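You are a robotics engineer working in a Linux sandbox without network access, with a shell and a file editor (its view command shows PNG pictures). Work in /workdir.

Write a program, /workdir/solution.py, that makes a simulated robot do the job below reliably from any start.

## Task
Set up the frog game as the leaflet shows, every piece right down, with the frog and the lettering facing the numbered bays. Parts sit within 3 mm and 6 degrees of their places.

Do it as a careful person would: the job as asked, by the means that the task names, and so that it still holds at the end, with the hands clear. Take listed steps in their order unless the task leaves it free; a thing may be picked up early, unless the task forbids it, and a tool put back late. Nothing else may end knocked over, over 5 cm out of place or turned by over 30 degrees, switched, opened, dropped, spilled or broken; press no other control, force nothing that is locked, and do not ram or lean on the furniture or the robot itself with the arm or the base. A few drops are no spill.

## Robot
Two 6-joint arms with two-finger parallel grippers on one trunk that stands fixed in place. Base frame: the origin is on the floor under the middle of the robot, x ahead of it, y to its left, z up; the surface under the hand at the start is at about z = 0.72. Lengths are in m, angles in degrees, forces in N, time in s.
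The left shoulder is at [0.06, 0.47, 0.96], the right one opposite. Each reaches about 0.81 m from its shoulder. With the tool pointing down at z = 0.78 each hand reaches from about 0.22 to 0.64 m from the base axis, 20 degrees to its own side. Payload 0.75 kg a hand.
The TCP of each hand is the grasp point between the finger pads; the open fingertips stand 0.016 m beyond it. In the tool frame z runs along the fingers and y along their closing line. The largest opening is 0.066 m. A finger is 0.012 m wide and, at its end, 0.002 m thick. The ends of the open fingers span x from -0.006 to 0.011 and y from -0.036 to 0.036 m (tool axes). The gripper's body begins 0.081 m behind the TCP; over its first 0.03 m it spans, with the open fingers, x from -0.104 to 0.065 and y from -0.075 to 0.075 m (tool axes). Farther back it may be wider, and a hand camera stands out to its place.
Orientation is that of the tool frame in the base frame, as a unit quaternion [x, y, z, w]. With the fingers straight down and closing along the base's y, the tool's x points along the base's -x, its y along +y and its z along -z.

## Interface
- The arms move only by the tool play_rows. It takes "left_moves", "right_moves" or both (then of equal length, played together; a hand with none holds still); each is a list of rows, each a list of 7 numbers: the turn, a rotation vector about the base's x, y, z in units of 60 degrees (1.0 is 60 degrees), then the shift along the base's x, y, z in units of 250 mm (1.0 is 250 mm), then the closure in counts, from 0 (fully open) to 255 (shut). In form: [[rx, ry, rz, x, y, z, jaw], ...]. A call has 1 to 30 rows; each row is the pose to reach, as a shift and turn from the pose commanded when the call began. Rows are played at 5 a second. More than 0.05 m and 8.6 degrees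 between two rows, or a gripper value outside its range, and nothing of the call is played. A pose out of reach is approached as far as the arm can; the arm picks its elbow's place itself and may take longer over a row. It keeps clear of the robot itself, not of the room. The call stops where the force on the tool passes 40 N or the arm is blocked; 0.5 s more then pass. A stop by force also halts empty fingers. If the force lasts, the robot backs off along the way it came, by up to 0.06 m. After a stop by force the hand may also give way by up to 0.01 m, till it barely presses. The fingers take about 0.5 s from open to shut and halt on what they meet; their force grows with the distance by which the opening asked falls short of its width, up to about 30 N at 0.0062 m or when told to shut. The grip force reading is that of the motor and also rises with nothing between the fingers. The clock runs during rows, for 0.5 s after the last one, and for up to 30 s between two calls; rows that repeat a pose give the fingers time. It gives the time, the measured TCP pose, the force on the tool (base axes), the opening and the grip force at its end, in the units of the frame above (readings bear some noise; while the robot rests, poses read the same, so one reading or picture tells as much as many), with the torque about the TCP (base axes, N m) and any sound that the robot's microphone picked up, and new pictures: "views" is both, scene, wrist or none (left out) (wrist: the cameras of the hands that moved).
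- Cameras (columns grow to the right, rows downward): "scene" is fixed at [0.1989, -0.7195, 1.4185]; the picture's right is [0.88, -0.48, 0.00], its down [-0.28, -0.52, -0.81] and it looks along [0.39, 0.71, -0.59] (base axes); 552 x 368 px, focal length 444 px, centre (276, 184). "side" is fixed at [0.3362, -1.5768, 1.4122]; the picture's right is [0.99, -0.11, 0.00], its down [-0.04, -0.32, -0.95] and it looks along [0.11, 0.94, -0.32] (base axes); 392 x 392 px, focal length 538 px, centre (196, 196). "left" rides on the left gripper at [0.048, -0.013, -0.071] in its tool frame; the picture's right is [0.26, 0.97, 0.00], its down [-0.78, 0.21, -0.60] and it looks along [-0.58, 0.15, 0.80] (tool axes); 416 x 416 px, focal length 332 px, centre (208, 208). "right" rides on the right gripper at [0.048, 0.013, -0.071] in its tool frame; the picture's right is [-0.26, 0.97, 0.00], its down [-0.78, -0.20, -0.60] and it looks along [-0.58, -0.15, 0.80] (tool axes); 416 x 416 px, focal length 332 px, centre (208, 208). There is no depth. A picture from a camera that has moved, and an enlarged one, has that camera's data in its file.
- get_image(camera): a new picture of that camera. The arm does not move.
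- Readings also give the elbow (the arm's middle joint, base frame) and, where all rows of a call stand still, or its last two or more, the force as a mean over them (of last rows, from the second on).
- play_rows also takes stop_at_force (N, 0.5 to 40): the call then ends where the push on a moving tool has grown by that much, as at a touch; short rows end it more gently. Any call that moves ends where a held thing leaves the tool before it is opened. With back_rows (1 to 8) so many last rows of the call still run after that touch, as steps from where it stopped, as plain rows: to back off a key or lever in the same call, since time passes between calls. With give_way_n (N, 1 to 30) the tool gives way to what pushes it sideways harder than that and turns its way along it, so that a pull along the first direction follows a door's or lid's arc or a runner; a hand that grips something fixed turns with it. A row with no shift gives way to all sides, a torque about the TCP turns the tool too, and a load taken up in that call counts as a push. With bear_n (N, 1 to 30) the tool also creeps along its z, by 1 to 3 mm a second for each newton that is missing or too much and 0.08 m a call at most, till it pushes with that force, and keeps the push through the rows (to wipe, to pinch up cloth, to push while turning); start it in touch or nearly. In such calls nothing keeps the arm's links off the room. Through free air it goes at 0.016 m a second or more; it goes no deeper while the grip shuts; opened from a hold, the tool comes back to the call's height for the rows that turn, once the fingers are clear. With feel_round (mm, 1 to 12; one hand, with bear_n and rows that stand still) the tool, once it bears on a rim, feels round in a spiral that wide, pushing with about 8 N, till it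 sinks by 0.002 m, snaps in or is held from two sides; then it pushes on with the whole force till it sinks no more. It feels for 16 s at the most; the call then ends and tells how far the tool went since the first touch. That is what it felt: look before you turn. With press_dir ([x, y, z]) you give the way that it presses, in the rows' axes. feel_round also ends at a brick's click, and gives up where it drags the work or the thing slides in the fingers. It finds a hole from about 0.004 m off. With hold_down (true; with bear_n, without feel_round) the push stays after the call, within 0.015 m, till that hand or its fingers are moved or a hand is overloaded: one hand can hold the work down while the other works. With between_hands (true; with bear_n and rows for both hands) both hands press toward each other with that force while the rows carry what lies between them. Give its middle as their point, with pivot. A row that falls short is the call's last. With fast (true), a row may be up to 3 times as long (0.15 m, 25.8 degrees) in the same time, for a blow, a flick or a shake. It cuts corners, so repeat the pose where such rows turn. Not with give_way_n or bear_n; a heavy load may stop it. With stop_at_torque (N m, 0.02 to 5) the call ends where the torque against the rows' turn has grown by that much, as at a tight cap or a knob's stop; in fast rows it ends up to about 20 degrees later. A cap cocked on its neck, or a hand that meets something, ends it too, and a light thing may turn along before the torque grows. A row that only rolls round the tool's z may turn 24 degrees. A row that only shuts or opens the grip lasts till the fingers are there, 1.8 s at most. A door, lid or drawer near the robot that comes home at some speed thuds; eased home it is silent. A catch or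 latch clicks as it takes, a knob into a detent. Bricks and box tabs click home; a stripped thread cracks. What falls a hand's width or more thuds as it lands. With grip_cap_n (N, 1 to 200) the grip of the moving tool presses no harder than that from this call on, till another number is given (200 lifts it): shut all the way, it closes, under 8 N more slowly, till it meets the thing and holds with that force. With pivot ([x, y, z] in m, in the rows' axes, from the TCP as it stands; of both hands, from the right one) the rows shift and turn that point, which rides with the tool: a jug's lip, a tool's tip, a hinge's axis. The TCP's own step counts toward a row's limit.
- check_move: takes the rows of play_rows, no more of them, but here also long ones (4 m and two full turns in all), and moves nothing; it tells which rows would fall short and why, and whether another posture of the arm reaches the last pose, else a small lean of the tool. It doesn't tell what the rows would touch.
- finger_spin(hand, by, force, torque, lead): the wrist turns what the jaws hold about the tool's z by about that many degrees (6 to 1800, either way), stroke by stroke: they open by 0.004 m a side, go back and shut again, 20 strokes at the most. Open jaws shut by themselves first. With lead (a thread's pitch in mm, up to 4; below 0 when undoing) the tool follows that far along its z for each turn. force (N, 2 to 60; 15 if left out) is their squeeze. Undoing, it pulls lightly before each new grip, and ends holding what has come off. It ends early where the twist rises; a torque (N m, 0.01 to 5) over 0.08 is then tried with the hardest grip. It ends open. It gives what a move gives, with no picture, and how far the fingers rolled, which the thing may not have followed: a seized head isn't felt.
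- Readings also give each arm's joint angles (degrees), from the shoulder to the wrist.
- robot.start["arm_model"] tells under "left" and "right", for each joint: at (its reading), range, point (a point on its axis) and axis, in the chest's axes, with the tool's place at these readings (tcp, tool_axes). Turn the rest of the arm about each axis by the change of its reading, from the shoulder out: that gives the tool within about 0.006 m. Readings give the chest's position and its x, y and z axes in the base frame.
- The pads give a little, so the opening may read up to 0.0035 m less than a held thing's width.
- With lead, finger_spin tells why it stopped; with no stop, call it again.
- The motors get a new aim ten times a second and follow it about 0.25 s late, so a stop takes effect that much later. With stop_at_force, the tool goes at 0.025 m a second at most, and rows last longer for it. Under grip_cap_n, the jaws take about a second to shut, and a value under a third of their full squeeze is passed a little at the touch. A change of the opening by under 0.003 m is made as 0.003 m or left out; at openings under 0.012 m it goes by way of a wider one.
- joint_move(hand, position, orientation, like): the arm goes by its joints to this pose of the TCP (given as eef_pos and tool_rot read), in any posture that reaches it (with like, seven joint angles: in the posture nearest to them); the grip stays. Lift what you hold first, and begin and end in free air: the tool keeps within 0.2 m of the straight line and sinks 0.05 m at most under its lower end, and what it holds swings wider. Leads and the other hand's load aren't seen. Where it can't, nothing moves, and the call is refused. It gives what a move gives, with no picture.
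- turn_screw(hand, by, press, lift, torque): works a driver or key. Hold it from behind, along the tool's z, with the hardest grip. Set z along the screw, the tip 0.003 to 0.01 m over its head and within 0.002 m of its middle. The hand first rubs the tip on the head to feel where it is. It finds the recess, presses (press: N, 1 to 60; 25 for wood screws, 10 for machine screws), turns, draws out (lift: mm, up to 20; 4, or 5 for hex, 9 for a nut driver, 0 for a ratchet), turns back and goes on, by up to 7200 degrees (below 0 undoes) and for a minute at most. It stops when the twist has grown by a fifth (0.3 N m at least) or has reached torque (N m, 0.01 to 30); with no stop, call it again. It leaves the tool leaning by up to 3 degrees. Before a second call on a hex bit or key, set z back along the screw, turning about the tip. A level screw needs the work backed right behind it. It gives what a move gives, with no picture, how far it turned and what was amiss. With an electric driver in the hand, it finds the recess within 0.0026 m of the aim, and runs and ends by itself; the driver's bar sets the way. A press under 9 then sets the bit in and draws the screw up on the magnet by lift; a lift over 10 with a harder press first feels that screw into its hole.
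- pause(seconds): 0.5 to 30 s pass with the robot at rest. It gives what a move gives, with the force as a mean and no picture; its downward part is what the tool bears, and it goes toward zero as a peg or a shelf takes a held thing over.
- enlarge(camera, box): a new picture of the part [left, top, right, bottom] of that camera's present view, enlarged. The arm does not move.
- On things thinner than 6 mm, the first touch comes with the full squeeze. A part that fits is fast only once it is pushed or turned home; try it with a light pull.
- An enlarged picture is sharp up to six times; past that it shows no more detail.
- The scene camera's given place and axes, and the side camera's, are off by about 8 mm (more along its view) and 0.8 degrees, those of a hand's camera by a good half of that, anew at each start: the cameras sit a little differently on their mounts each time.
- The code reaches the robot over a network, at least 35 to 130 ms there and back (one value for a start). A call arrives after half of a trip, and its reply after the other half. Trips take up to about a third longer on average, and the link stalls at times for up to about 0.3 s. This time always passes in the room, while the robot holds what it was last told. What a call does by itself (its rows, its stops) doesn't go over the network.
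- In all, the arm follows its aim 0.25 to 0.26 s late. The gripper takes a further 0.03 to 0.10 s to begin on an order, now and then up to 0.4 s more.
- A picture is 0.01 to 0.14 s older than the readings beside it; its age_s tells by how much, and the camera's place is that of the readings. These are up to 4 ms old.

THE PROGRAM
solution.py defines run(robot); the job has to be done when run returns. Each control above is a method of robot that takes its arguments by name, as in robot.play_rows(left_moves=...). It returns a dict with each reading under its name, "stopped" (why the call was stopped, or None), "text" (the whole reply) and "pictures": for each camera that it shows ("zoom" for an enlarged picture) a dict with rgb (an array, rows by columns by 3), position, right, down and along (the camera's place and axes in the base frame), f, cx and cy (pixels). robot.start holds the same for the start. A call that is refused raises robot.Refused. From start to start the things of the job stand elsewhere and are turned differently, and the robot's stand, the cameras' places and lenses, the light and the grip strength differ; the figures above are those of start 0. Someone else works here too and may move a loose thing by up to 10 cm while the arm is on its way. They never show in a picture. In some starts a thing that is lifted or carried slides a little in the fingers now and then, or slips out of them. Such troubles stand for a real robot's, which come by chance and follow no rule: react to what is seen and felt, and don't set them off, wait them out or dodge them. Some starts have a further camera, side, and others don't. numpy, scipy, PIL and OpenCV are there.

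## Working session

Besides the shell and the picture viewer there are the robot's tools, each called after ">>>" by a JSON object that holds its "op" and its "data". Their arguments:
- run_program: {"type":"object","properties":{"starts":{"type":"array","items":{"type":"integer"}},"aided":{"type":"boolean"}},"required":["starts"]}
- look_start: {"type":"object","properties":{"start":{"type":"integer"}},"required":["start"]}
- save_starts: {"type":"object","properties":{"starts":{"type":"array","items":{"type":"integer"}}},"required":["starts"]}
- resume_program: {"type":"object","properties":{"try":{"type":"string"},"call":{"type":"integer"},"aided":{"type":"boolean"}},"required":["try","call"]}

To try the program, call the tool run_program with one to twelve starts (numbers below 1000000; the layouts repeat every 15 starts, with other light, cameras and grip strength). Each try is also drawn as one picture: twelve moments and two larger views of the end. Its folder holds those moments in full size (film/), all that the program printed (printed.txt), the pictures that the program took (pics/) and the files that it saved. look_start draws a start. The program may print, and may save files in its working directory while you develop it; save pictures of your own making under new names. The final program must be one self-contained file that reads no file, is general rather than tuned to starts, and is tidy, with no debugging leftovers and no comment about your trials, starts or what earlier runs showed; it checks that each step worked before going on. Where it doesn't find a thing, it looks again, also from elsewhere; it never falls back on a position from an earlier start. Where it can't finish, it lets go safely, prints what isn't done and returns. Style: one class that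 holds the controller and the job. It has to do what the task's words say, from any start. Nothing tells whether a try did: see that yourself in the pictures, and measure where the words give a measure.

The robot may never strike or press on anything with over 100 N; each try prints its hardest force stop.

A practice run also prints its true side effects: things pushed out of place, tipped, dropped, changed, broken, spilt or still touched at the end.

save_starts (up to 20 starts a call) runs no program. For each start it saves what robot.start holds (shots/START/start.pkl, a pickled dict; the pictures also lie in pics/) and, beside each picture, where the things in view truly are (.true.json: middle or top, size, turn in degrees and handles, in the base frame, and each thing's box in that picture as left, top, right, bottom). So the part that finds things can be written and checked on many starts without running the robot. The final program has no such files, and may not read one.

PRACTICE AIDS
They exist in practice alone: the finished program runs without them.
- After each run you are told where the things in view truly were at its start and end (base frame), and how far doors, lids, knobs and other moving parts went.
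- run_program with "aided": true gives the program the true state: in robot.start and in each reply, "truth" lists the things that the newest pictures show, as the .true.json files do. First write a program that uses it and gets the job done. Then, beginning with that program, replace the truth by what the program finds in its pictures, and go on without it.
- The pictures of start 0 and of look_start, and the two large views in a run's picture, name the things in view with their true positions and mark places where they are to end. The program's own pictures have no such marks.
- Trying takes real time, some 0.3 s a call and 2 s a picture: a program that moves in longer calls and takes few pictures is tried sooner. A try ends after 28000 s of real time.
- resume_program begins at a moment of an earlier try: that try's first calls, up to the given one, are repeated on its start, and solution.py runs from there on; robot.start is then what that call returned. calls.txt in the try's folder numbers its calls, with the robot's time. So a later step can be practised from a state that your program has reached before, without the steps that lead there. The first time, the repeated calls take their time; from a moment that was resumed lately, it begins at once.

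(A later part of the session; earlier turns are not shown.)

```bash
cd /workdir && cat dev/src/45_look.py dev/src/50_plan.py
```

```text
    def members(self, name):
        """The things whose outlines show where this one is, with their poses in it."""
        names = [name] if name == 'case' else self.family(name)
        return [(member, inv(self.pose(name)) @ self.pose(member)) for member in names]

    def slack(self, name):
        """How a thing may have moved unnoticed: on the table, in the fingers or in its seat."""
        parent = self.frames[name].parent
        if parent is None:
            axes, cov = np.eye(4), spread((0, 0, 5), (12, 12, 0))
        elif parent in self.arms:
            axes, cov = self.pose(parent), spread((2, 7, 2), (4, 0.3, 4))
        else:
            axes, cov = self.pose(parent), spread(3, (2, 2, 4))
        if parent is None or parent in self.things:
            axes[:3, 3] = self.pose(name)[:3, 3]
        into = adjoint(inv(self.pose(name)) @ axes)
        return into @ cov @ into.T

    def observe(self, view, hand, name):
        """Corrects the filter by one thing in one picture.

        Tells whether it is there, or None if too little of it is in sight."""
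        camera, pose, members = self.pose(hand + ' camera'), self.pose(name), self.members(name)
        floor = spread(0.4, 0.6) if len(members) > 1 else spread(6 / SHAPES[kind(name)].half.max(), 0.15)
        matrix = self.relative(name, hand + ' camera')
        cov = matrix @ self.cov @ matrix.T + floor
        fit, moved = self.align(view, camera, pose, members, 2 * cov), False
        if fit.count < 20:
            return None
        if fit.score < 0.85:
            wider = self.align(view, camera, pose, members, cov + self.slack(name))
            if wider.score > fit.score + 0.08 and wider.matched > fit.matched:
                fit, moved = wider, True
        if fit.score < 0.55:
            return False
        soften = np.linalg.inv(3 * np.eye(6) + fit.information @ floor)
        information, pull = soften @ fit.information, soften @ fit.pull
        surprise = np.linalg.solve(np.eye(6) + information @ cov, pull)
        if moved or surprise @ cov @ surprise > 25:
            self.loosen(name, self.slack(name))
        self.correct(matrix, information, pull)
        return True

    def discover(self, view, hand, name):
        """Seeks a thing that stands anywhere on the table in this picture."""
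        camera = self.pose(hand + ' camera')
        members = self.members(name) if name in self.known else [(name, np.eye(4))] + [
            (part, local) for part, (holder, local) in PACKED.items() if holder == name]
        sway = spread((0.05, 0.05, 5), (8, 8, 5 if name == 'frog' else 0.2))
        best, found = 0.62, None
        for pose in self.likely_poses(view, camera, members, shift(z=TABLE + STANDING[name])):
            matrix = adjoint(inv(pose)) @ self.sensitivity(hand + ' camera')
            matrix[2:5] = 0
            fit = self.align(view, camera, pose, members, sway + matrix @ self.cov @ matrix.T)
            merit = fit.score * min(1, fit.share / 0.6, fit.count / 30)
            if merit > best:
                best, found = merit, pose @ exp(fit.twist * [0, 0, 1, 1, 1, 0])
        if found is None:
            return False
        self.assume(name, None, found, sway + spread(0, (40, 40, 0)))
        for part, local in members[1:]:
            self.assume(part, name, local, SEATED[kind(part)])
        self.observe(view, hand, name)
        return True

    def likely_poses(self, view, camera, members, stance):
        """Slides and turns an outline over a plan of the picture; gives its best poses."""
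        form = SHAPES[kind(members[0][0])]
        height, cell, rim_cells = apply(stance, form.centre)[2], 4, int(form.half.max() / 4) + 5
        height = stance[2, 3] if form.holes else height
        grid = np.mgrid[-200:1300:cell, -1000:1000:cell, :1][..., 0].transpose(1, 2, 0) + [0, 0, height]
        pixels = project(view, apply(inv(camera), grid))
        shown = ((pixels > 0) & (pixels < view.size)).all(2)
        plans = {paint: np.where(shown, cv2.GaussianBlur(sample(image, pixels), (0, 0), 1), np.nan)
                 for paint, image in view.paints.items()}
        plan, radius = np.nan_to_num(plans[form.paint]), form.half[:2].mean() / cell
        patch = cv2.GaussianBlur(plan, (0, 0), 0.6 * radius) - cv2.GaussianBlur(plan, (0, 0), 1.5 * radius)
        patch *= (np.abs(grid[..., :2] - [540, 0]) < [380, 620]).all(2)
        size, trials = 2 * rim_cells + 1, []
        for _ in range(4):
            peak = np.array(np.unravel_index(patch.argmax(), patch.shape))
            if patch.max() < 0.04:
                break
            cv2.circle(patch, peak[::-1].tolist(), rim_cells, 0, -1)
            for coarse in range(0, 360, 30):
                spot = upright(*grid[tuple(peak)][:2], 0, coarse)
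                outline = self.outline(view, camera, spot @ stance, members, [], 140)
                best = []
                for fine in range(-12, 13, 6) if len(outline.points) > 20 else ():
                    pose, corners = spot @ turn('z', fine) @ stance, []
                    for aside in (-4, 6):
                        rays = apply(pose, outline.points + aside * outline.normals) - camera[:3, 3]
                        flat = camera[:3, 3] + rays * (height - camera[2, 3]) / rays[:, 2:]
                        corners.append(np.clip(np.round((flat - grid[0, 0])[:, :2] / cell) - rim_cells,
                                               0, np.array(patch.shape) - size).astype(int))
                    steps = np.array([plans[paint][a:a + size, b:b + size] - plans[paint][c:c + size, d:d + size]
                                      for paint, (a, b), (c, d) in zip(outline.paints, *corners)])
                    merit = np.nan_to_num(steps.clip(-0.1, 0.3)).mean(0) * min(1, outline.share / 0.7)
                    offset = np.array(np.unravel_index(merit.argmax(), merit.shape)) - rim_cells
                    best.append((merit.max(), shift(*offset * cell) @ pose))
                trials += sorted(best, key=lambda trial: -trial[0])[:1]
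        return [pose for _, pose in sorted(trials, key=lambda trial: -trial[0])[:5]]

    def picture(self, hand, points=None):
        """A picture from a hand's camera, enlarged to just hold the points."""
        lens = self.arms[hand].lens
        if points is not None:
            pixels = project(lens, apply(inv(self.pose(hand + ' camera')), points))
            low, high = np.clip([pixels.min(0), pixels.max(0)], 0, lens.size)
            half = np.maximum(((high - low) / lens.size).max() * 0.5 + 0.08, 0.17) * lens.size
            if half[0] < 0.42 * lens.size[0]:
                middle = np.clip((low + high) / 2, half, lens.size - half)
                corners = np.r_[middle - half, middle + half].tolist()
                return view_of(self.robot.enlarge(camera=hand, box=corners)['pictures']['zoom'])
        return view_of(self.robot.get_image(camera=hand)['pictures'][hand])

    def face(self, hand, points, distance, elevation, earlier=(), ignore=()):
        """Takes a hand to where its camera sees the points, unlike in the earlier postures."""
        target, mount = points.mean(0), self.frames[hand + ' camera'].local
        options = []
        for _ in range(2500):
            azimuth, roll = self.random.uniform(-180, 180, 2)
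            camera = (upright(*target, azimuth) @ turn('y', 90 + self.random.uniform(*elevation))
                      @ turn('z', roll) @ shift(z=-self.random.uniform(*distance)) @ turn('x', -12))
            joints = self.joints_for(hand, camera @ inv(mount))
            if joints is not None and joints[2] > 46:
                options.append((joints, camera[:3, 3]))
                if len(options) == 90:
                    break
        if not options:
            return False
        postures, eyes = map(np.array, zip(*options))
        starts, ends = np.repeat(eyes, len(points), 0), np.tile(points, (len(eyes), 1))
        depth = cast(self.scene([hand, *ignore]), starts, ends)[0]
        merit = 4 * (depth > norm(ends - starts, axis=1) - 4).reshape(len(eyes), -1).mean(1)
        merit -= np.abs(postures - self.joints(hand)) @ PACE / 90
        if len(earlier):
            before = unit(np.array([(self.tool_at(hand, joints) @ mount)[:3, 3] for joints in earlier]) - target)
            apart = np.degrees(np.arccos(np.clip(unit(eyes - target) @ before.T, -1, 1)))
            merit += 2 * ramp(apart.min(1), 0, 60)
            merit += ramp(norm(postures[:, None] - earlier, axis=2).min(1), 0, 100) * (len(earlier) > 1) * 2
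        obstacles = self.obstacles([hand])
        lowest = TABLE + (110 if self.known == set(self.things) else 170)
        for joints in postures[np.argsort(-merit)]:
            skin = self.arm_points(hand, joints)
            if skin[:, 2].min() > lowest and self.clearance(skin, obstacles) > 35 and self.route(hand, joints):
                self.travel(hand, joints, False)
                return True
        return False

    def landmarks(self, name, pose=None):
        """A few points spread over a thing; of the case, over its deck."""
        if name == 'case':
            points = np.array([(*hole[:2], 0) for hole in SHAPES[name].holes])
        else:
            points = np.vstack([apply(local, SHAPES[kind(member)].skin) for member, local in self.members(name)])
            points = points[self.random.permutation(len(points))[:30]]
        return apply(self.pose(name) if pose is None else pose, points)

    def seek(self, names, hand=None):
        """Looks the table over, part by part, till these free-standing things are found."""
        missing = list(names)
        spots = [np.array(spot) for spot in SURVEY]
        if names[0] in self.known:
            last = self.pose(names[0])[:2, 3]
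            spots = [last, last] + sorted(spots, key=lambda spot: norm(spot - last))
        for spot in spots * 2:
            viewer = hand or ('left' if spot[1] > 0 else 'right')
            points = circle(12) * 130 + [*spot, TABLE + 70]
            if self.face(viewer, points, (340, 480), (45, 85), ignore=self.things):
                view = self.picture(viewer)
                missing = [name for name in missing if not self.discover(view, viewer, name)]
            if not missing:
                return
        raise Setback('cannot find: ' + ', '.join(missing))

    def inspect(self, hand, name, views=2):
        """Looks at a free-standing thing from several sides, and seeks it if it is gone."""
        earlier = []
        size = norm(SHAPES[kind(name)].half)
        for _ in range(views + 4):
            if not any(self.face(hand, self.landmarks(name), (160 + 0.6 * size, far + 0.6 * size), (low, 80),
                                 earlier, self.family(name)[name == 'case':])
                       for far, low in ((260, 35), (480, 20))):
                raise Setback(f'cannot get a view of the {name}')
            seen = self.observe(self.picture(hand, self.landmarks(name)), hand, name)
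            earlier.append(self.joints(hand))
            views -= bool(seen)
            if views == 0:
                return
            if seen is False and not self.discover(self.picture(hand), hand, name):
                self.seek([name], hand)
        raise Setback(f'cannot make out the {name}')

    # --------------------------------------------------------------------- planning

    def obstacles(self, without):
        """Nested boxes round all but the named things; an arm gets a wider berth."""
        found = [(pose, np.array(half), [], 0) for name, pose, half in ROOM if name not in without]
        for name, pose, form in self.scene(without):
            inner = [(inv(pose @ solid.frame), solid.half) for solid in form.solids]
            found.append((pose @ shift(*form.centre), form.half, inner, 25 * (name in self.arms)))
        return found

    @staticmethod
    def clearance(points, obstacles, enough=40.0):
        least = enough
        low, high = points.min(0), points.max(0)
        for pose, half, inner, berth in obstacles:
            extent = np.abs(pose[:3, :3]) @ half + least + berth
            if (pose[:3, 3] - extent > high).any() or (pose[:3, 3] + extent < low).any():
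                continue
            near = points[(np.abs(apply(inv(pose), points)) < half + least + berth).all(1)]
            for back, size in (inner or [(inv(pose), half)]) if len(near) else ():
                least = min(least, box_distance(apply(back, near), size).min() - berth)
        return least

    def arm_points(self, hand, joints, gap=None):
        parts = self.arm_parts(hand, joints, self.arms[hand].gap if gap is None else gap)
        return np.vstack([apply(pose, form.skin) for _, pose, form in parts])

    def strain(self, hand, tools):
        """How awkward the worst of these tool poses is for an arm; infinite out of reach."""
        worst, last = 0, None
        for tool in tools:
            joints = self.joints_for(hand, tool)
            if joints is None or last is not None and np.abs(joints - last).max() > 70:
                return np.inf
            room = np.minimum(joints - LOWEST, HIGHEST - joints)
            worst, last = max(worst, 3 * (ramp(room, 14, 0) ** 2).sum()), joints
        return worst

    def grasp_cost(self, hand, grip, pose, obstacles):
        """The cost of taking or leaving a thing at this pose with this grasp."""
        tool = pose @ grip.tool
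        tools = [tool, tool @ shift(z=-STANDOFF), shift(z=LIFT) @ tool]
        cost = self.strain(hand, tools) if tool[2, 2] < -0.1 else np.inf
        if cost == np.inf:
            return cost
        room = min(self.clearance(self.arm_points(hand, self.joints_for(hand, tool), grip.opening), obstacles, 14)
                   for tool in tools[:2])
        return cost + 4 * ramp(room, 14, 3) ** 2 if room > 3 else np.inf

    def pick_options(self, name):
        """Cost, hand and grasp of every way to take a part as it is, the best first."""
        holder = self.frames[name].parent
        if holder in self.arms:
            return [(0, holder, Record(**{**vars(self.arms[holder].grip), 'tool': inv(self.frames[name].local)}))]
        obstacles, pose = self.obstacles([name, *self.arms]), self.pose(name)
        options = [(grip.cost + self.grasp_cost(hand, grip, pose, obstacles), hand, grip)
                   for hand in self.arms for grip in GRASPS[kind(name)]]
        return sorted((option for option in options if option[0] < np.inf), key=lambda option: option[0])

    def best_transfer(self, name, options, base, seat):
        """The best of these grasps for seating a part, and the way round in which it goes."""
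        obstacles = self.obstacles([name, *self.arms])
        best = Record(cost=np.inf)
        for cost, hand, grip in options:
            for twin in TWINS[kind(name)] if cost < best.cost and not grip.rough else ():
                pose = self.pose(base) @ seat @ twin
                total = cost + 4 * (pose @ grip.tool)[2, 1] ** 2
                if total < best.cost:
                    total += self.grasp_cost(hand, grip, pose, obstacles)
                if total < best.cost:
                    best = Record(cost=total, hand=hand, grip=grip, seat=seat @ twin)
        return best

    def best_stopover(self, name, options):
        """Where to stand a loose part on the table so that it can be taken better."""
        obstacles = self.obstacles([name, *self.arms])
        crowd = self.obstacles([name, 'table', *self.arms])
        onward = [self.best_transfer(name, [(grip.cost, hand, grip)], 'case', SEATS[name])
                  for hand in self.arms for grip in GRASPS[kind(name)] if grip.cost < 6]
        onward = sorted((way for way in onward if way.cost < np.inf), key=lambda way: way.cost)[:24]
        stances = [twin for twin in TWINS[kind(name)] if np.abs(twin[2, :3]).max() > 0.99]
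        best = Record(cost=np.inf)
        for _ in range(500):
            x, y, yaw = self.random.uniform((250, -480, -180), (680, 480, 180))
            pose = upright(x, y, TABLE + STANDING[name], yaw) @ stances[self.random.integers(len(stances))]
            room = self.clearance(apply(pose, SHAPES[name].skin), crowd, 70)
            if room < 25:
                continue
            later = 12 + min(norm(pose[:3, 3] - SHOULDER[hand]) for hand in self.arms) / 25
            for way in onward:
                if way.cost < later:
                    later = min(later, way.cost + self.grasp_cost(way.hand, way.grip, pose, obstacles))
            later += (70 - room) / 20
            for cost, hand, grip in options[:12]:
                if cost + later < best.cost:
                    total = cost + later + self.grasp_cost(hand, grip, pose, obstacles)
                    if total < best.cost:
                        best = Record(cost=total, later=later, hand=hand, grip=grip, pose=pose)
        return best

    def remoteness(self, base, parts):
        """A function that tells for poses of a base how hard these parts are to seat."""
        def stretch(hand, wrists):
            beyond = np.maximum(norm(wrists - SHOULDER[hand], axis=-1) - 550, 0) / 12
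            return np.minimum(beyond ** 2, 8 + beyond)

        terms = []
        for name in parts:
            pose, held = self.pose(name), self.frames[name].parent in self.arms
            options = self.pick_options(name)
            hand = options[0][1] if options else 'left' if pose[1, 3] > 0 else 'right'
            costs, wrists = [], []
            known = {id(grip): cost for cost, taker, grip in options if taker == hand}
            for grip in [options[0][2]] if held else GRASPS[kind(name)]:
                wrist = apply(grip.tool, [0, 0, -HAND])
                seats = np.array([apply(SEATS[name] @ twin, wrist) for twin in TWINS[kind(name)]])
                seats = seats[seats[:, 2] > (130 if name == 'wheel' else 0)]
                if grip.rough or not len(seats):
                    continue
                if base == 'case':
                    cost = known.get(id(grip), grip.cost + 12 + stretch(hand, apply(pose, wrist)))
                    costs += [min(cost, grip.cost + 3) if name in STANDING else cost] * len(seats)
                    wrists += list(seats)
                else:
                    guess = grip.cost + 4 + stretch(hand, apply(self.pose('case'), seats)).min()
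                    costs.append(min(guess, self.best_transfer(name, [(grip.cost, hand, grip)], 'case', SEATS[name]).cost))
                    wrists.append(apply(inv(self.pose(base)) @ pose, wrist))
            terms.append((1 if terms else 3, hand, np.array(costs), np.array(wrists)))

        def measure(poses):
            return sum(weight * (costs + stretch(hand, wrists @ poses[:, :3, :3].transpose(0, 2, 1)
                                                 + poses[:, None, :3, 3])).min(1)
                       for weight, hand, costs, wrists in terms)
        return measure

    def best_stroke(self, base, measure):
        """The straight pull or push that lowers a measure of a base's pose the most."""
        family, start = self.family(base), self.pose(base)
        now, strokes = measure(start[None])[0], []
        for member in [base] if base == 'case' else family:
            local = inv(start) @ self.pose(member)
            for handle, way in product(HANDLES.get(kind(member), ()), circle(24)):
                pad, poses = apply(local, handle.pad), [start]
                while len(poses) < (26 if handle.inward is None else 13):
                    if handle.inward is not None and poses[-1][:3, :3] @ handle.inward @ way < 0.85:
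                        break
                    point = apply(poses[-1], pad)
                    lever = (point - poses[-1][:3, 3]) * [1, 1, 0]
                    swing = np.cross(lever, 10 * way)[2] / (lever @ lever + (0.9 * norm(SHAPES[base].half[:2])) ** 2)
                    poses.append(upright(*point + 10 * way, np.degrees(swing)) @ shift(*-point) @ poses[-1])
                gains = now - measure(np.array(poses)) - 0.08 * np.arange(len(poses))
                strokes.append((gains, poses, member, local, handle))
        crowd = self.obstacles([*family, 'table', *self.arms])
        skin = np.vstack([apply(inv(start) @ self.pose(name), SHAPES[kind(name)].skin[::3]) for name in family])
        needed = min(15, self.clearance(apply(start, skin), crowd) - 4)
        best = Record(gain=0, worth=0)
        for gains, poses, member, local, handle in sorted(strokes, key=lambda stroke: -stroke[0].max()):
            if gains.max() <= max(best.worth, 1.5):
                break
            free = next((i for i, pose in enumerate(poses)
                         if self.clearance(apply(pose, skin), crowd, 15) < needed), len(poses))
            for hand, grip in product(self.arms, handle.grips):
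                tools = [pose @ local @ grip.tool for pose in poses[:free]]
                reached = next((i for i, tool in enumerate(tools) if self.strain(hand, [tools[0], tool]) == np.inf), free)
                if self.arms[hand].grip or reached < 2 or gains[:reached].max() <= best.worth:
                    continue
                last = gains[:reached].argmax()
                cost = (grip.cost + self.grasp_cost(hand, grip, start @ local, self.obstacles([member, *self.arms]))
                        + self.grasp_cost(hand, grip, poses[last] @ local, crowd))
                worth = gains[last] / (1 + cost / 40)
                if worth > best.worth:
                    best = Record(gain=gains[last], worth=worth, base=base, member=member, hand=hand, grip=grip,
                                  move=poses[last] @ inv(start))
        return best
```

```bash
cd /workdir && cat dev/src/60_move.py dev/src/70_handle.py dev/src/80_job.py
```

```text
    # ----------------------------------------------------------------------- moving

    def lag(self, hand, joints, heading):
        """How far each joint's command has to lead it, going this way, against friction."""
        load = norm(links(hand, joints)[3][:2, 3]) / 80
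        rising = np.array([0.12, -0.1 - 0.03 * load, -0.15, 0.12, 0.12, 0.12])
        falling = np.array([-0.12, -0.4 - 0.2 * load, -0.8, -0.12, -0.12, -0.12])
        learnt = self.arms[hand].learnt
        return np.where(heading > 0, rising + learnt[1], falling + learnt[0])

    def play(self, hand, commands, **options):
        """Plays joint commands, one a row; tells whether all of them ran."""
        arm = self.arms[hand]
        path = [arm.command]
        for command in commands:
            count = int(np.abs(command - path[-1]) @ PACE / 1.2) + 1
            path += list(np.linspace(path[-1], command, count + 1)[1:])
        for first in range(1, len(path), 30):
            before = links(hand, arm.command)[-1]
            tools = [links(hand, command)[-1] for command in path[first:first + 30]]
            rows = [np.r_[np.degrees(log(tool @ inv(before))[:3]) / 60,
                          (tool - before)[:3, 3] / 250, arm.jaw].tolist() for tool in tools]
            reply = self.take_readings(self.robot.play_rows(**{hand + '_moves': rows}, **options))
            arm.command = path[first + len(rows) - 1]
            if reply['stopped'] or any('out of reach' in key for key in reply):
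                arm.command, arm.in_step = arm.read, False
                return False
        return True

    def synchronise(self, hand):
        """Makes the robot's own idea of the commanded pose the same as ours."""
        arm = self.arms[hand]
        command = self.neutral(hand)
        tool = shift(*SHOULDER[hand]) @ links(hand, command)[-1]
        try:
            self.take_readings(self.robot.joint_move(
                hand=hand, position=(tool[:3, 3] / 1000).tolist(),
                orientation=Rotation.from_matrix(tool[:3, :3]).as_quat().tolist(),
                like=np.insert(command, 2, 0).tolist()))
        except self.robot.Refused:
            return
        arm.command, arm.in_step = command, True

    def commands(self, hand, path, onward=False):
        """Commands that take the true joints along a path, despite offsets and friction.

        Onward, they carry on from the present command rather than from the model."""
        arm = self.arms[hand]
        last, commands = self.joints(hand), []
        extra = arm.command - arm.read - self.lag(hand, last, arm.heading)
        for joints in path:
            moving = np.abs(joints - last) > 0.05
            arm.heading = np.where(moving, np.sign(joints - last), arm.heading)
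            last, extra = np.where(moving, joints, last), extra * (~moving | onward)
            commands.append(joints - arm.offsets + self.lag(hand, joints, arm.heading) + extra)
        return np.array(commands)

    def follow(self, hand, commands, rest=3):
        if not self.play(hand, [*commands, *[commands[-1]] * rest]):
            raise Setback(f'the {hand} arm was stopped')

    def line(self, hand, origin, tool, speed):
        """The joints, row by row, along a straight move of the tool."""
        twist = log(inv(origin) @ tool)
        count = int(max(norm(twist[3:]), 200 * norm(twist[:3])) * 5 / speed) + 2
        path = [self.joints_for(hand, origin @ exp(twist * share), 7) for share in eased(count)]
        if any(joints is None for joints in path):
            raise Setback(f'the {hand} arm does not reach')

    def glide(self, hand, tool, speed=30.0):
        """A straight move through free air, which also teaches the joints' present lag."""
        arm, start = self.arms[hand], self.joints(hand)
        path = self.line(hand, self.pose(hand), tool, speed)
        self.follow(hand, self.commands(hand, path), 5)
        miss = np.clip(path[-1] - self.joints(hand), -0.4, 0.4) * (np.abs(path[-1] - start) > 0.25)
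        arm.learnt[(arm.heading > 0).astype(int), range(6)] += 0.7 * miss
        arm.learnt = np.clip(arm.learnt, -0.9, 0.9)

    def wrist_steps(self, hand, point):
        """Steps of the wrist that shift a point by a millimetre in x or y, or turn it a degree.

        Shoulder and elbow have too much friction for such small moves."""
        twists = (adjoint(shift(*-point)) @ self.joint_twists(hand, self.joints(hand)))[:, 3:]
        effect = np.vstack([twists[3:5], np.degrees(twists[2]), 0.08 * np.eye(3)])
        return np.vstack([np.zeros((3, 3)), np.linalg.pinv(effect)[:, :3]])

    def settle(self, hand, tool, point):
        """Brings the tool to a pose, and a point that rides with it exactly to its x and y."""
        def miss():
            step = tool @ inv(self.pose(hand))
            return np.r_[apply(step, point) - point, yaw_of(step)]

        for _ in range(3):
            self.glide(hand, tool, 20)
            if norm(miss()[:3]) < 2:
                break
        for _ in range(4):
            error = miss()[[0, 1, 3]]
            if norm(error * [1, 1, 1.5]) < 0.45:
                break
            path = [self.joints(hand) + self.wrist_steps(hand, point) @ np.clip(error, -2, 2)]
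            self.follow(hand, self.commands(hand, path, onward=True), 4)

    def relax(self, hand):
        """Eases the command back to where the arm is, so that it no longer pushes."""
        arm = self.arms[hand]
        self.play(hand, np.linspace(arm.command, self.neutral(hand), 6)[1:])

    def neutral(self, hand):
        read = self.arms[hand].read
        return read + (self.lag(hand, read, 1) + self.lag(hand, read, -1)) / 2

    def set_gap(self, hand, gap, rest=4):
        arm = self.arms[hand]
        arm.jaw = float(np.clip(255 * (1 - gap / OPEN), 0, 255))
        self.play(hand, [arm.command] * rest)

    def route(self, hand, goal):
        """Corners of a joint path that keeps the arm and its load clear, or None."""
        load = self.family(hand)[1:]
        obstacles = self.obstacles([hand, *load])
        carried = [apply(inv(self.pose(hand)) @ self.pose(name), SHAPES[kind(name)].skin)
                   for name in load]

        def room(joints):
            points = [apply(self.tool_at(hand, joints), skin) for skin in carried]
            return self.clearance(np.vstack([self.arm_points(hand, joints), *points]), obstacles)

        def clear(corners):
            for a, b in zip(corners, corners[1:]):
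                length, done = 45 * np.abs(b - a) @ PACE + 1e-6, 0
                while done < length:
                    joints = a + (b - a) * done / length
                    need = min(20, *(slack - 3 + 6 * np.abs(joints - end) @ PACE
                                     for end, slack in ends))
                    spare = room(joints) - need
                    if spare < 0:
                        return False
                    done += spare + 14
            return True

        def raised(joints, angle):
            return np.clip(joints + [0, -angle, angle / 3, 0, angle * 2 / 3, 0], LOWEST, HIGHEST)

        start = self.joints(hand)
        ends = [(start, room(start)), (goal, room(goal))]
        if clear([start, goal]):
            return [start, goal]
        for attempt, angle in enumerate([8, 16, 28, 40] * 8):
            corners = [start, raised(start, angle), raised(goal, angle), goal]
            if attempt > 3:
                middle = raised((start + goal) / 2, 40) + self.random.normal(size=6) * 18
                corners.insert(2, np.clip(middle, LOWEST, HIGHEST))
            if clear(corners):
                return corners
        return None

    def travel(self, hand, goal, may_ask=True, gap=OPEN):
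        """Goes to a posture round all that is known, sending the other arm away if need be."""
        if not self.arms[hand].in_step:
            self.synchronise(hand)
        if may_ask:
            self.make_way(hand, [goal])
        free = self.arms[hand].grip is None
        if free and gap < self.arms[hand].gap - 2:
            self.set_gap(hand, gap)
        corners = self.route(hand, goal)
        if corners is None and may_ask:
            self.travel(OTHER[hand], REST, False)
            corners = self.route(hand, goal)
        if corners is None:
            raise Setback('there is no clear way')
        path = [a + (b - a) * share for a, b in zip(corners, corners[1:])
                for share in eased(int(1.3 * np.abs(b - a) @ PACE) + 3)]
        self.follow(hand, self.commands(hand, path))
        if free and gap > self.arms[hand].gap + 2:
            self.set_gap(hand, gap)

    def make_way(self, hand, postures):
        """Sends the other arm to rest if it is near any of these postures."""
        other = self.obstacles([hand, *self.things, *(name for name, _, _ in ROOM)])
        if any(self.clearance(self.arm_points(hand, joints), other) < 35 for joints in postures):
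            self.travel(OTHER[hand], REST, False)

    # --------------------------------------------------------------------- handling

    def confirm(self, hand, name):
        """Looks at a thing and what it rides on, and breaks off if it has been moved."""
        before, root = self.pose(name), self.root(name)
        points = self.landmarks(name)
        view = self.picture(hand, np.vstack([points, points.mean(0) + circle(8) * 45]))
        seen = self.observe(view, hand, root)
        if seen and root != name:
            self.observe(view, hand, name)
        if seen is False or norm((self.pose(name) - before)[:3, 3]) > 8:
            raise Setback(f'the {name} is not where it was')

    def close_in(self, hand, name, grip):
        """Brings the open fingers round a thing, watching that it stays, and shuts them."""
        def tool(back):
            return self.pose(name) @ grip.tool @ shift(z=-back)

        way = self.line(hand, tool(STANDOFF), tool(0), 200)
        self.make_way(hand, way)
        self.travel(hand, self.joints_for(hand, tool(STANDOFF), 7), gap=grip.opening)
        self.confirm(hand, name)
        self.arms[hand].engaged = True
        self.glide(hand, tool(STANDOFF - 15))
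        self.settle(hand, tool(0), tool(0)[:3, 3])
        if grip.width:
            self.set_gap(hand, 0, 5)
            if not -4.5 < self.arms[hand].gap - grip.width < 3 + 6 * (grip.rough or name == 'case'):
                raise Setback(f'the fingers did not close on the {name} as they should')

    def let_go(self, hand, opening):
        """Opens the fingers and draws them back the way they came."""
        arm = self.arms[hand]
        self.relax(hand)
        self.set_gap(hand, opening)
        arm.grip, arm.engaged = None, False
        self.glide(hand, self.pose(hand) @ shift(z=-STANDOFF), 40)

    def take(self, hand, name, grip):
        root = self.root(name)
        self.close_in(hand, name, grip)
        # The pads square the part up; along them it stays as it stood.
        askew = log(inv(self.pose(hand)) @ self.pose(name) @ grip.tool) * [0, 1, 0, 1, 0, 1]
        into = adjoint(grip.tool)
        cov = into @ spread(4 if grip.rough else 1.5, (1, 0.6, 1)) @ into.T
        self.loosen(root, spread((0, 0, 1), (2, 2, 0)))
        self.assume(name, hand, exp(askew) @ inv(grip.tool), cov)
        arm = self.arms[hand]
        arm.grip, arm.held_gap = grip, arm.gap
        self.glide(hand, shift(z=PEG + 3) @ self.pose(hand), 8)
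        self.glide(hand, shift(z=LIFT - PEG) @ self.pose(hand))
        arm.engaged = False

    def watch(self, hand, name, base, earlier):
        """Has the other hand look, from a new side, at a part and the base under it."""
        viewer, points = OTHER[hand], self.landmarks(name)
        below = np.vstack([points[:10], points.mean(0) + circle(10) * 55])
        below[:, 2] = self.pose(base)[2, 3] if base else TABLE
        points = np.vstack([points, below])
        size = norm(SHAPES[kind(name)].half)
        if not any(self.face(viewer, points, (190 + size, far + size), (low, 60), earlier, [name])
                   for far, low in ((320, 22), (560, 15))):
            return None
        earlier.append(self.joints(viewer))
        view = self.picture(viewer, points)
        if base and self.observe(view, viewer, base) is False:
            raise Setback(f'the {base} is not where it was')
        return self.observe(view, viewer, name)

    def work_in(self, hand, name, goal, entry):
        """Lowers a part into its seat, circling a little so that it finds its way in.

        Tells how far above the seat it has come to rest."""
        arm, point = self.arms[hand], goal[:3, 3]
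        steps = self.wrist_steps(hand, point)

        def height():
            return self.pose(name)[2, 3] - point[2]

        def press(down, radius, rows):
            path = [self.line(hand, self.pose(hand), shift(z=-down * share) @ self.pose(hand), 1e3)[-1]
                    for share in eased(rows)]
            phase = np.arange(rows) * 2 * np.pi / 8
            circling = np.c_[np.cos(phase), np.sin(phase), 0.3 * np.sin(phase * 0.62)] * radius
            circling *= ramp(np.minimum(np.arange(rows) + 1, np.arange(rows)[::-1]), 0, 4)[:, None]
            self.follow(hand, self.commands(hand, path, onward=True) + circling @ steps.T, 2)

        aim = entry - 5
        press(height() - aim, 1.2, 28)
        for radius in (2.5, 4, 5.5):
            if height() < entry - 2.8:
                break
            press(1, radius, 28)
            aim -= 1
        if height() > entry - 2.8:
            return height()
        self.play(hand, [np.where([0, 1, 1, 0, 0, 0], arm.command, self.neutral(hand))])
        press(aim + 2, 1.2, 28)
        for radius in (2, 3):
            if height() > 0.8:
                press(3, radius, 20)
        return height()

    def seat(self, hand, name, base, seat):
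        """Carries the held part over its seat, lines it up by sight and puts it in."""
        def tool(lift):
            return shift(z=lift) @ self.pose(base) @ seat @ inv(self.frames[name].local)

        entry, earlier = 12 if name == 'wheel' else PEG, []
        self.make_way(hand, self.line(hand, tool(LIFT), tool(0), 200))
        self.travel(hand, self.joints_for(hand, tool(LIFT), 7))
        self.arms[hand].engaged = True
        self.loosen(name, self.slack(name) / 50)
        for lift in (entry + 16, entry + 8):
            if self.watch(hand, name, base, earlier) is False:
                raise Setback(f'the {name} does not sit in the fingers as it did')
            self.glide(hand, tool(lift))
        self.observe(self.picture(hand), hand, base)
        view = self.picture(OTHER[hand], np.vstack([self.landmarks(name), apply(self.pose(base), seat[:3, 3] + circle(8) * 55)]))
        if False in [self.observe(view, OTHER[hand], thing) for thing in (base, name)]:
            raise Setback(f'the {name} or the {base} has moved')
        goal = self.pose(base) @ seat
        self.settle(hand, tool(entry + 3), goal[:3, 3])
        if self.work_in(hand, name, goal, entry) > entry / 2:
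            raise Setback(f'the {name} did not go in')
        self.assume(name, base, seat, SEATED[kind(name)] + spread(0.5, (0.3, 0.3, 1.5)))
        self.loosen(base, spread((0, 0, 0.2), (0.5, 0.5, 0)))
        self.let_go(hand, self.arms[hand].grip.opening)
        self.watch(hand, name, base, [])

    def stand(self, hand, name, pose):
        """Stands the held part on the table."""
        def tool(lift):
            return shift(z=lift) @ pose @ inv(self.frames[name].local)

        self.make_way(hand, self.line(hand, tool(LIFT), tool(0), 200))
        self.travel(hand, self.joints_for(hand, tool(LIFT), 7))
        self.arms[hand].engaged = True
        self.watch(hand, name, None, [])
        self.glide(hand, tool(8))
        self.follow(hand, self.commands(hand, self.line(hand, self.pose(hand), tool(-3), 5)))
        self.assume(name, None, pose, spread((0.05, 0.05, 4), (3, 3, 0.2)))
        self.let_go(hand, self.arms[hand].grip.opening)

    def slide(self, stroke):
        """Pulls or pushes a base along the table."""
        hand, base = stroke.hand, stroke.base
        self.homes.setdefault(base, self.pose(base))
        tool = self.pose(stroke.member) @ stroke.grip.tool
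        self.travel(OTHER[hand], REST, False)
        self.close_in(hand, stroke.member, stroke.grip)
        if not stroke.grip.width:
            tool = tool @ shift(z=PUSH_GAP - 6)
            self.follow(hand, self.commands(hand, self.line(hand, self.pose(hand), tool, 20)))
        before, path = self.pose(hand), self.line(hand, tool, stroke.move @ tool, 25)
        self.play(hand, self.commands(hand, path))
        self.play(hand, self.commands(hand, np.linspace(self.joints(hand), path[-1], 8), onward=True))
        moved = self.pose(hand) @ inv(before) @ self.pose(base)
        self.assume(base, None, upright(*moved[:2, 3], TABLE + STANDING[base], yaw_of(moved)),
                    spread((0.05, 0.05, 8), (15, 15, 0.2)))
        self.let_go(hand, stroke.grip.opening)
        if not self.observe(self.picture(hand), hand, base):
            self.inspect(self.viewer(base), base, 1)

    # ---------------------------------------------------------------------- the job

    def viewer(self, name):
        """The free hand that is nearest to a thing."""
        return min(self.arms, key=lambda hand: (self.arms[hand].grip is not None,
                                                norm(self.pose(name)[:3, 3] - SHOULDER[hand])))

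    def survey(self):
        """Finds everything, and calibrates both arms on the holes in the case's deck."""
        for hand in self.arms:
            self.travel(hand, REST, False)
        self.seek(['case'])
        for hand in ('right', 'left'):
            self.inspect(hand, 'case', 5)
            self.travel(hand, REST, False)
        self.seek(['block', 'rack', 'frog', 'wheel'])
        if box_distance(apply(inv(self.pose('block')), self.pose('frog')[:3, 3])[:2], SHAPES['block'].half[:2]) < 0:
            self.attach('frog', 'block')

    def pending(self):
        return [name for name in SEATS if self.frames[name].parent != 'case']

    def bring_nearer(self, name, least):
        """Slides the case or the part's holder where that gains enough; tells whether it did."""
        batch = [part for part in self.pending() if ('board' in part) == ('board' in name)]
        strokes = [self.best_stroke('case', self.remoteness('case', batch))]
        holder = self.root(name)
        if holder in ('rack', 'block'):
            riders = [part for part in batch if self.root(part) == holder]
            strokes.append(self.best_stroke(holder, self.remoteness(holder, riders)))
        stroke = max(strokes, key=lambda stroke: stroke.gain)
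        if stroke.gain > least:
            self.slide(stroke)
        return stroke.gain > least

    def advance(self, name):
        """Does the next thing that brings a part nearer to its seat."""
        hand = self.frames[name].parent
        if hand not in self.arms:
            self.inspect(self.viewer(name), self.root(name), 1)
        options = self.pick_options(name)
        direct = self.best_transfer(name, options, 'case', SEATS[name])
        if hand in self.arms:
            if direct.cost < np.inf:
                return self.seat(hand, name, 'case', direct.seat)
            if name in STANDING:
                return self.stand(hand, name, self.best_stopover(name, options).pose)
            back = self.best_transfer(name, options, *PACKED[name])
            return self.seat(hand, name, PACKED[name][0], back.seat)
        if direct.cost > AWKWARD:
            stopover = self.best_stopover(name, options) if name in STANDING else Record(cost=np.inf)
            helps = stopover.cost < np.inf and stopover.later < AWKWARD and direct.cost > options[0][0] + 3
            if not helps and self.bring_nearer(name, 2 if direct.cost == np.inf else 9):
                return
            if helps or stopover.cost < direct.cost == np.inf:
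                self.take(stopover.hand, name, stopover.grip)
                return self.stand(stopover.hand, name, stopover.pose)
        if direct.cost == np.inf:
            raise Setback(f'no grasp takes the {name} to its seat')
        self.take(direct.hand, name, direct.grip)

    def tidy_up(self):
        """Slides what was pulled into reach back to where it stood."""
        for base, home in self.homes.items():
            corners = circle(4) * 110

            def astray(poses):
                return np.array([norm(apply(pose, corners) - apply(home, corners)) / 8 for pose in poses])

            for _ in range(7):
                self.inspect(self.viewer(base), base, 1)
                error = inv(home) @ self.pose(base)
                if norm(error[:2, 3]) < 25 and abs(yaw_of(error)) < 15:
                    break
                stroke = self.best_stroke(base, astray)
                if stroke.gain < 1:
                    break
                self.slide(stroke)

    def run(self):
        self.survey()
        for _ in range(40):
            if self.pending():
                self.advance(self.pending()[0])
        self.tidy_up()
        for hand in self.arms:
            self.travel(hand, REST)


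def run(robot):
    FrogGame(robot).run()
```

```bash
cd /workdir && cat dev/debug.py dev/view.py dev/tools.py dev/ksim.py dev/ed.py dev/build.py
```

```text
# ---- development trailer
import pickle, time, copy, traceback
np.set_printoptions(suppress=True, linewidth=200, precision=2)
_U = np.r_[[57.3] * 3, 1, 1, 1]
_D = Record(n=0, calls=0, out=open('dbg.txt', 'w'), truth={}, t0=time.time(), time=0, g=None, pics=open('views.pkl', 'wb'))
def dbg(*a):
    print(f'[{_D.calls} {_D.time:.0f}s]', *[round(float(x), 2) if isinstance(x, float) else x for x in a], file=_D.out, flush=True)
class Spy:
    def __init__(s, robot): s.r = robot; s.start = robot.start; s.Refused = robot.Refused
    def __getattr__(s, k):
        def f(**kw):
            try: r = getattr(s.r, k)(**kw)
            except s.Refused as e:
                dbg('REFUSED', k, e); raise
            _D.calls += 1; _D.time = r.get('time', _D.time)
            odd = {x: r[x] for x in r if x not in s.start and x != 'truth' and not any(w in x for w in ('mean', 'allow', 'taken', 'times;'))}
            if r.get('stopped') or odd: dbg('REPLY', k, r.get('stopped'), odd, r.get('left_ft_force'), r.get('right_ft_force'))
            if r['pictures']:
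                _D.n += 1; g = _D.g; _D.truth = r.get('truth', [])
                st = {a: b for a, b in g.__dict__.items() if a != 'robot'}
                st['arms'] = {h: Record(**{**a.__dict__, 'lens': Record(f=a.lens.f, centre=a.lens.centre, size=a.lens.size)}) for h, a in g.arms.items()}
                pickle.dump(dict(n=_D.n, call=_D.calls, cam=kw.get('camera'), pic=list(r['pictures'].values())[0], truth=_D.truth, state=st), _D.pics); _D.pics.flush()
            return r
        return f
_TN = {'case': 'game case', 'block': 'block', 'rack': 'rack', 'frog': 'iron', 'post': 'post', 'wheel': 'wheel', 'hoop': 'hoop', 'back': 'back', 'side': 'side'}
def _err(g, name):
    T = [t for t in _D.truth if _TN[kind(name)] in t['name']]
    if not T: return ''
    c = apply(g.pose(name), SHAPES[kind(name)].centre); t = min(T, key=lambda t: norm(np.array(t['centre']) * 1000 - c))
    return f"err {(c - np.array(t['centre']) * 1000).round(1)} yaw {(yaw_of(g.pose(name)) - t['yaw'] + 45) % 90 - 45:.1f} tilt {t['tilt']}"
def _wrap(name, show):
    old = getattr(FrogGame, name)
    def new(g, *a, **k):
        t = time.process_time(); r = old(g, *a, **k); show(g, r, time.process_time() - t, *a); return r
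    setattr(FrogGame, name, new)
_fits = []
_wrap('align', lambda g, r, t, *a: _fits.append(r))
def _obs(tag):
    def f(g, r, t, view, hand, name, *a):
        dbg(tag, f'#{_D.n}', hand, name, r, ' '.join(f'{x.score:.2f}/{x.count}' for x in _fits), (max(_fits, key=lambda x: x.score).twist * _U).round(1) if _fits else '', _err(g, name) if name in g.known else '', f'{t:.1f}s'); _fits.clear()
    return f
_wrap('observe', _obs('obs')); _wrap('discover', _obs('DISCOVER'))
_wrap('face', lambda g, r, t, hand, *a: dbg('face', hand, r, g.joints(hand).round(), f'{t:.1f}s') if not r or t > 3 else 0)
_wrap('glide', lambda g, r, t, hand, tool, *a: dbg('glide', hand, (g.tool_at(hand, g.joints(hand)) - tool)[:3, 3], g.arms[hand].force))
def run(robot):
    g = _D.g = FrogGame(Spy(robot))
    try: (experiment(g) if 'experiment' in globals() else g.run())
    except Exception: dbg(traceback.format_exc()); print(traceback.format_exc()[-600:])
    for h, a in g.arms.items(): dbg(h, 'offsets', a.offsets, np.sqrt(np.diag(g.cov)[a.slot]), 'cam sd', np.sqrt(np.diag(g.cov)[g.frames[h + ' camera'].slot]) * _U, 'learnt', a.learnt.ravel())
    print('calls', _D.calls, 'pics', _D.n, 'cpu', round(time.process_time()))
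from tools import *
# view.py RUN n[:name,name | :@paint] ...   env SC scale, COLS
import os
A=[a.split(':') for a in sys.argv[2:]];V={v['n']:v for v in views(sys.argv[1]) if str(v['n']) in [a[0] for a in A]};ims=[];sc=float(os.environ.get('SC',1))
for a in A:
    v=V[int(a[0])];g=restore(v);view=view_of(v['pic']);h=v['cam'];im=cv2.resize(v['pic']['rgb'],None,fx=sc,fy=sc,interpolation=cv2.INTER_CUBIC)
    for n in a[1].replace('_',' ').split(',') if a[1:] else []:
        if n[0]=='@': im=cv2.resize(np.dstack([view.paints[n[1:]]*255]*3).astype('u1'),None,fx=sc,fy=sc);continue
        if n in OTHER:
            for _,T,form in g.arm_parts(n,g.joints(n),g.arms[n].gap):
                for s in form.solids:
                    p=apply(inv(g.pose(h+' camera'))@T,s.hull.points)
                    if p[:,2].min()>1:cv2.polylines(im,[(cv2.convexHull(project(view,p).astype('f4'))*sc).astype(int)],1,(255,255,0),1,cv2.LINE_AA)
            continue
        if n[0]=='?': n=n[1:];print(a,g.discover(view,h,n))
        elif n[0]=='=': n=n[1:]
        else: print(a[0],n,g.observe(view,h,n))
        if n in g.known: draw(g,view,g.pose(h+' camera'),g.pose(n),g.members(n),sc,im)
    ims.append(im)
mont(ims,int(os.environ.get('COLS',4)),labels=[a[0] for a in A])
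import sys;sys.path.insert(0,'dev')
import build;open('dev/sol.py','w').write(build.source())
from sol import *
import sol,pickle,time
from show import mont
np.set_printoptions(suppress=True,linewidth=170,precision=2)
U=np.r_[[57.3]*3,1,1,1]
def game(s=0):
    return FrogGame(Record(start=pickle.load(open(f'shots/{s}/start.pkl','rb'))))
def draw(g,view,cam,pose,members,sc=2,im=None,scene=None):
    if im is None: im=cv2.resize(view.rgb.clip(0,255).astype('u1'),None,fx=sc,fy=sc,interpolation=cv2.INTER_CUBIC)
    o=g.outline(view,cam,pose,members,g.scene([n for n,_ in members]) if scene is None else scene)
    if len(o.points):
        px,n,_=g.edge_rows(view,o,inv(cam)@pose);d=find_edges(view,px,n,o.paints,3)
        for p,e in zip(px,d): cv2.circle(im,tuple((((p+.5)*sc-.5)*8).astype(int)),9,(0,255,255) if abs(e)<1.5 else (255,0,255),-1,cv2.LINE_AA,3)
    return im
LAY=pickle.load(open('tmp/layouts.pkl','rb'))
def layout(g,k):
    L=LAY[k];get=lambda n:[t for t in L if n in t['name']]
    P=lambda t,z:upright(t['centre'][0]*1000,t['centre'][1]*1000,720+z,t['yaw'])
    Z=spread(.01,.01)
    g.assume('case',None,P(get('case')[0],62),Z);g.assume('frog',None,P(get('iron')[0],15+8*(k==13))@shift(y=6),Z);g.assume('wheel',None,P(get('wheel')[0],15),Z)
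    g.assume('rack',None,P(get('back')[0],23)@shift(y=-55),Z)
    if get('block'):B=P(get('block')[0],23)
    else:
        H=[P(t,23) for t in get('hoop')];B=min(H,key=lambda h:(inv(H[0])@h)[0,3])@shift(45,45)
    g.assume('block',None,B,Z)
    for n,(p,l) in PACKED.items():g.assume(n,p,l,Z)
def views(run):
    f=open(f'runs/{run}/views.pkl','rb')
    while True:
        try: yield pickle.load(f)
        except EOFError: return
def restore(v):
    g=FrogGame.__new__(FrogGame);g.__dict__.update(pickle.loads(pickle.dumps(v['state'])));return g
from tools import *
import traceback
class K(FrogGame):
    def inspect(s,*a):pass
    def survey(s):pass
    def travel(s,*a,**k):pass
    def take(s,h,n,grip):
        s.log.append(f"{h[0]}:{n.replace(' board','')}({grip.cost:.0f}{'r' if grip.rough else ''})");s.assume(n,h,inv(grip.tool),spread(0,0));s.arms[h].grip=grip
    def seat(s,h,n,b,seat): s.assume(n,b,seat,spread(0,0));s.arms[h].grip=None
    def stand(s,h,n,p): s.assume(n,None,p,spread(0,0));s.arms[h].grip=None;s.log.append('stand%d,%d'%tuple(p[:2,3]))
    def slide(s,k):
        s.homes.setdefault(k.base,s.pose(k.base));P=k.move@s.pose(k.base);s.frames[k.base].local=P
        s.log.append(f"[{k.hand[0]} {'pull' if k.grip.width else 'push'} {k.base} {P[0,3]:.0f},{P[1,3]:.0f},{yaw_of(P):.0f}]")
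for k in map(int,sys.argv[1:]):
    g=game();g.__class__=K;g.log=[];layout(g,k%15);t=time.time()
    if k%15==13:g.attach('frog','block')
    try:g.run()
    except Setback as e:g.log.append('FAIL '+str(e))
    except Exception:traceback.print_exc()
    print(k,' '.join(g.log[:40]),{b:int(norm((g.pose(b)-h)[:2,3])) for b,h in g.homes.items()},round(time.time()-t),flush=True)
def sub(f,*P):
    import glob
    f=glob.glob('/workdir/dev/src/'+f+'*')[0];s=open(f).read()
    for a,b in zip(P[::2],P[1::2]):
        assert s.count(a)>=1,a;s=s.replace(a,b)
    open(f,'w').write(s)
def method(name,text):
    """replace a whole method or function"""
    import glob,re
    for f in glob.glob('/workdir/dev/src/*.py'):
        s=open(f).read();m=re.search(r'^( *)def %s\('%name,s,re.M)
        if m and len(m.group(1))<=4:
            e=re.search(r'^ {0,%d}\S'%len(m.group(1)),s[s.index('\n',m.start())+1:],re.M)
            e=len(s) if not e else s.index('\n',m.start())+1+e.start()
            open(f,'w').write(s[:m.start()]+(text.strip('\n')+('\n\n' if m.group(1) else '\n\n\n') if text else '')+s[e:]);return
    raise KeyError(name)
import glob,sys
def source(extra=()):
    return ''.join(open(f).read() for f in sorted(glob.glob('/workdir/dev/src/*.py')))+''.join('\n'+open(f).read() for f in extra)
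if __name__=='__main__':
    open('/workdir/solution.py','w').write(source(sys.argv[1:]))
    open('/workdir/dev/sol.py','w').write(source())
```

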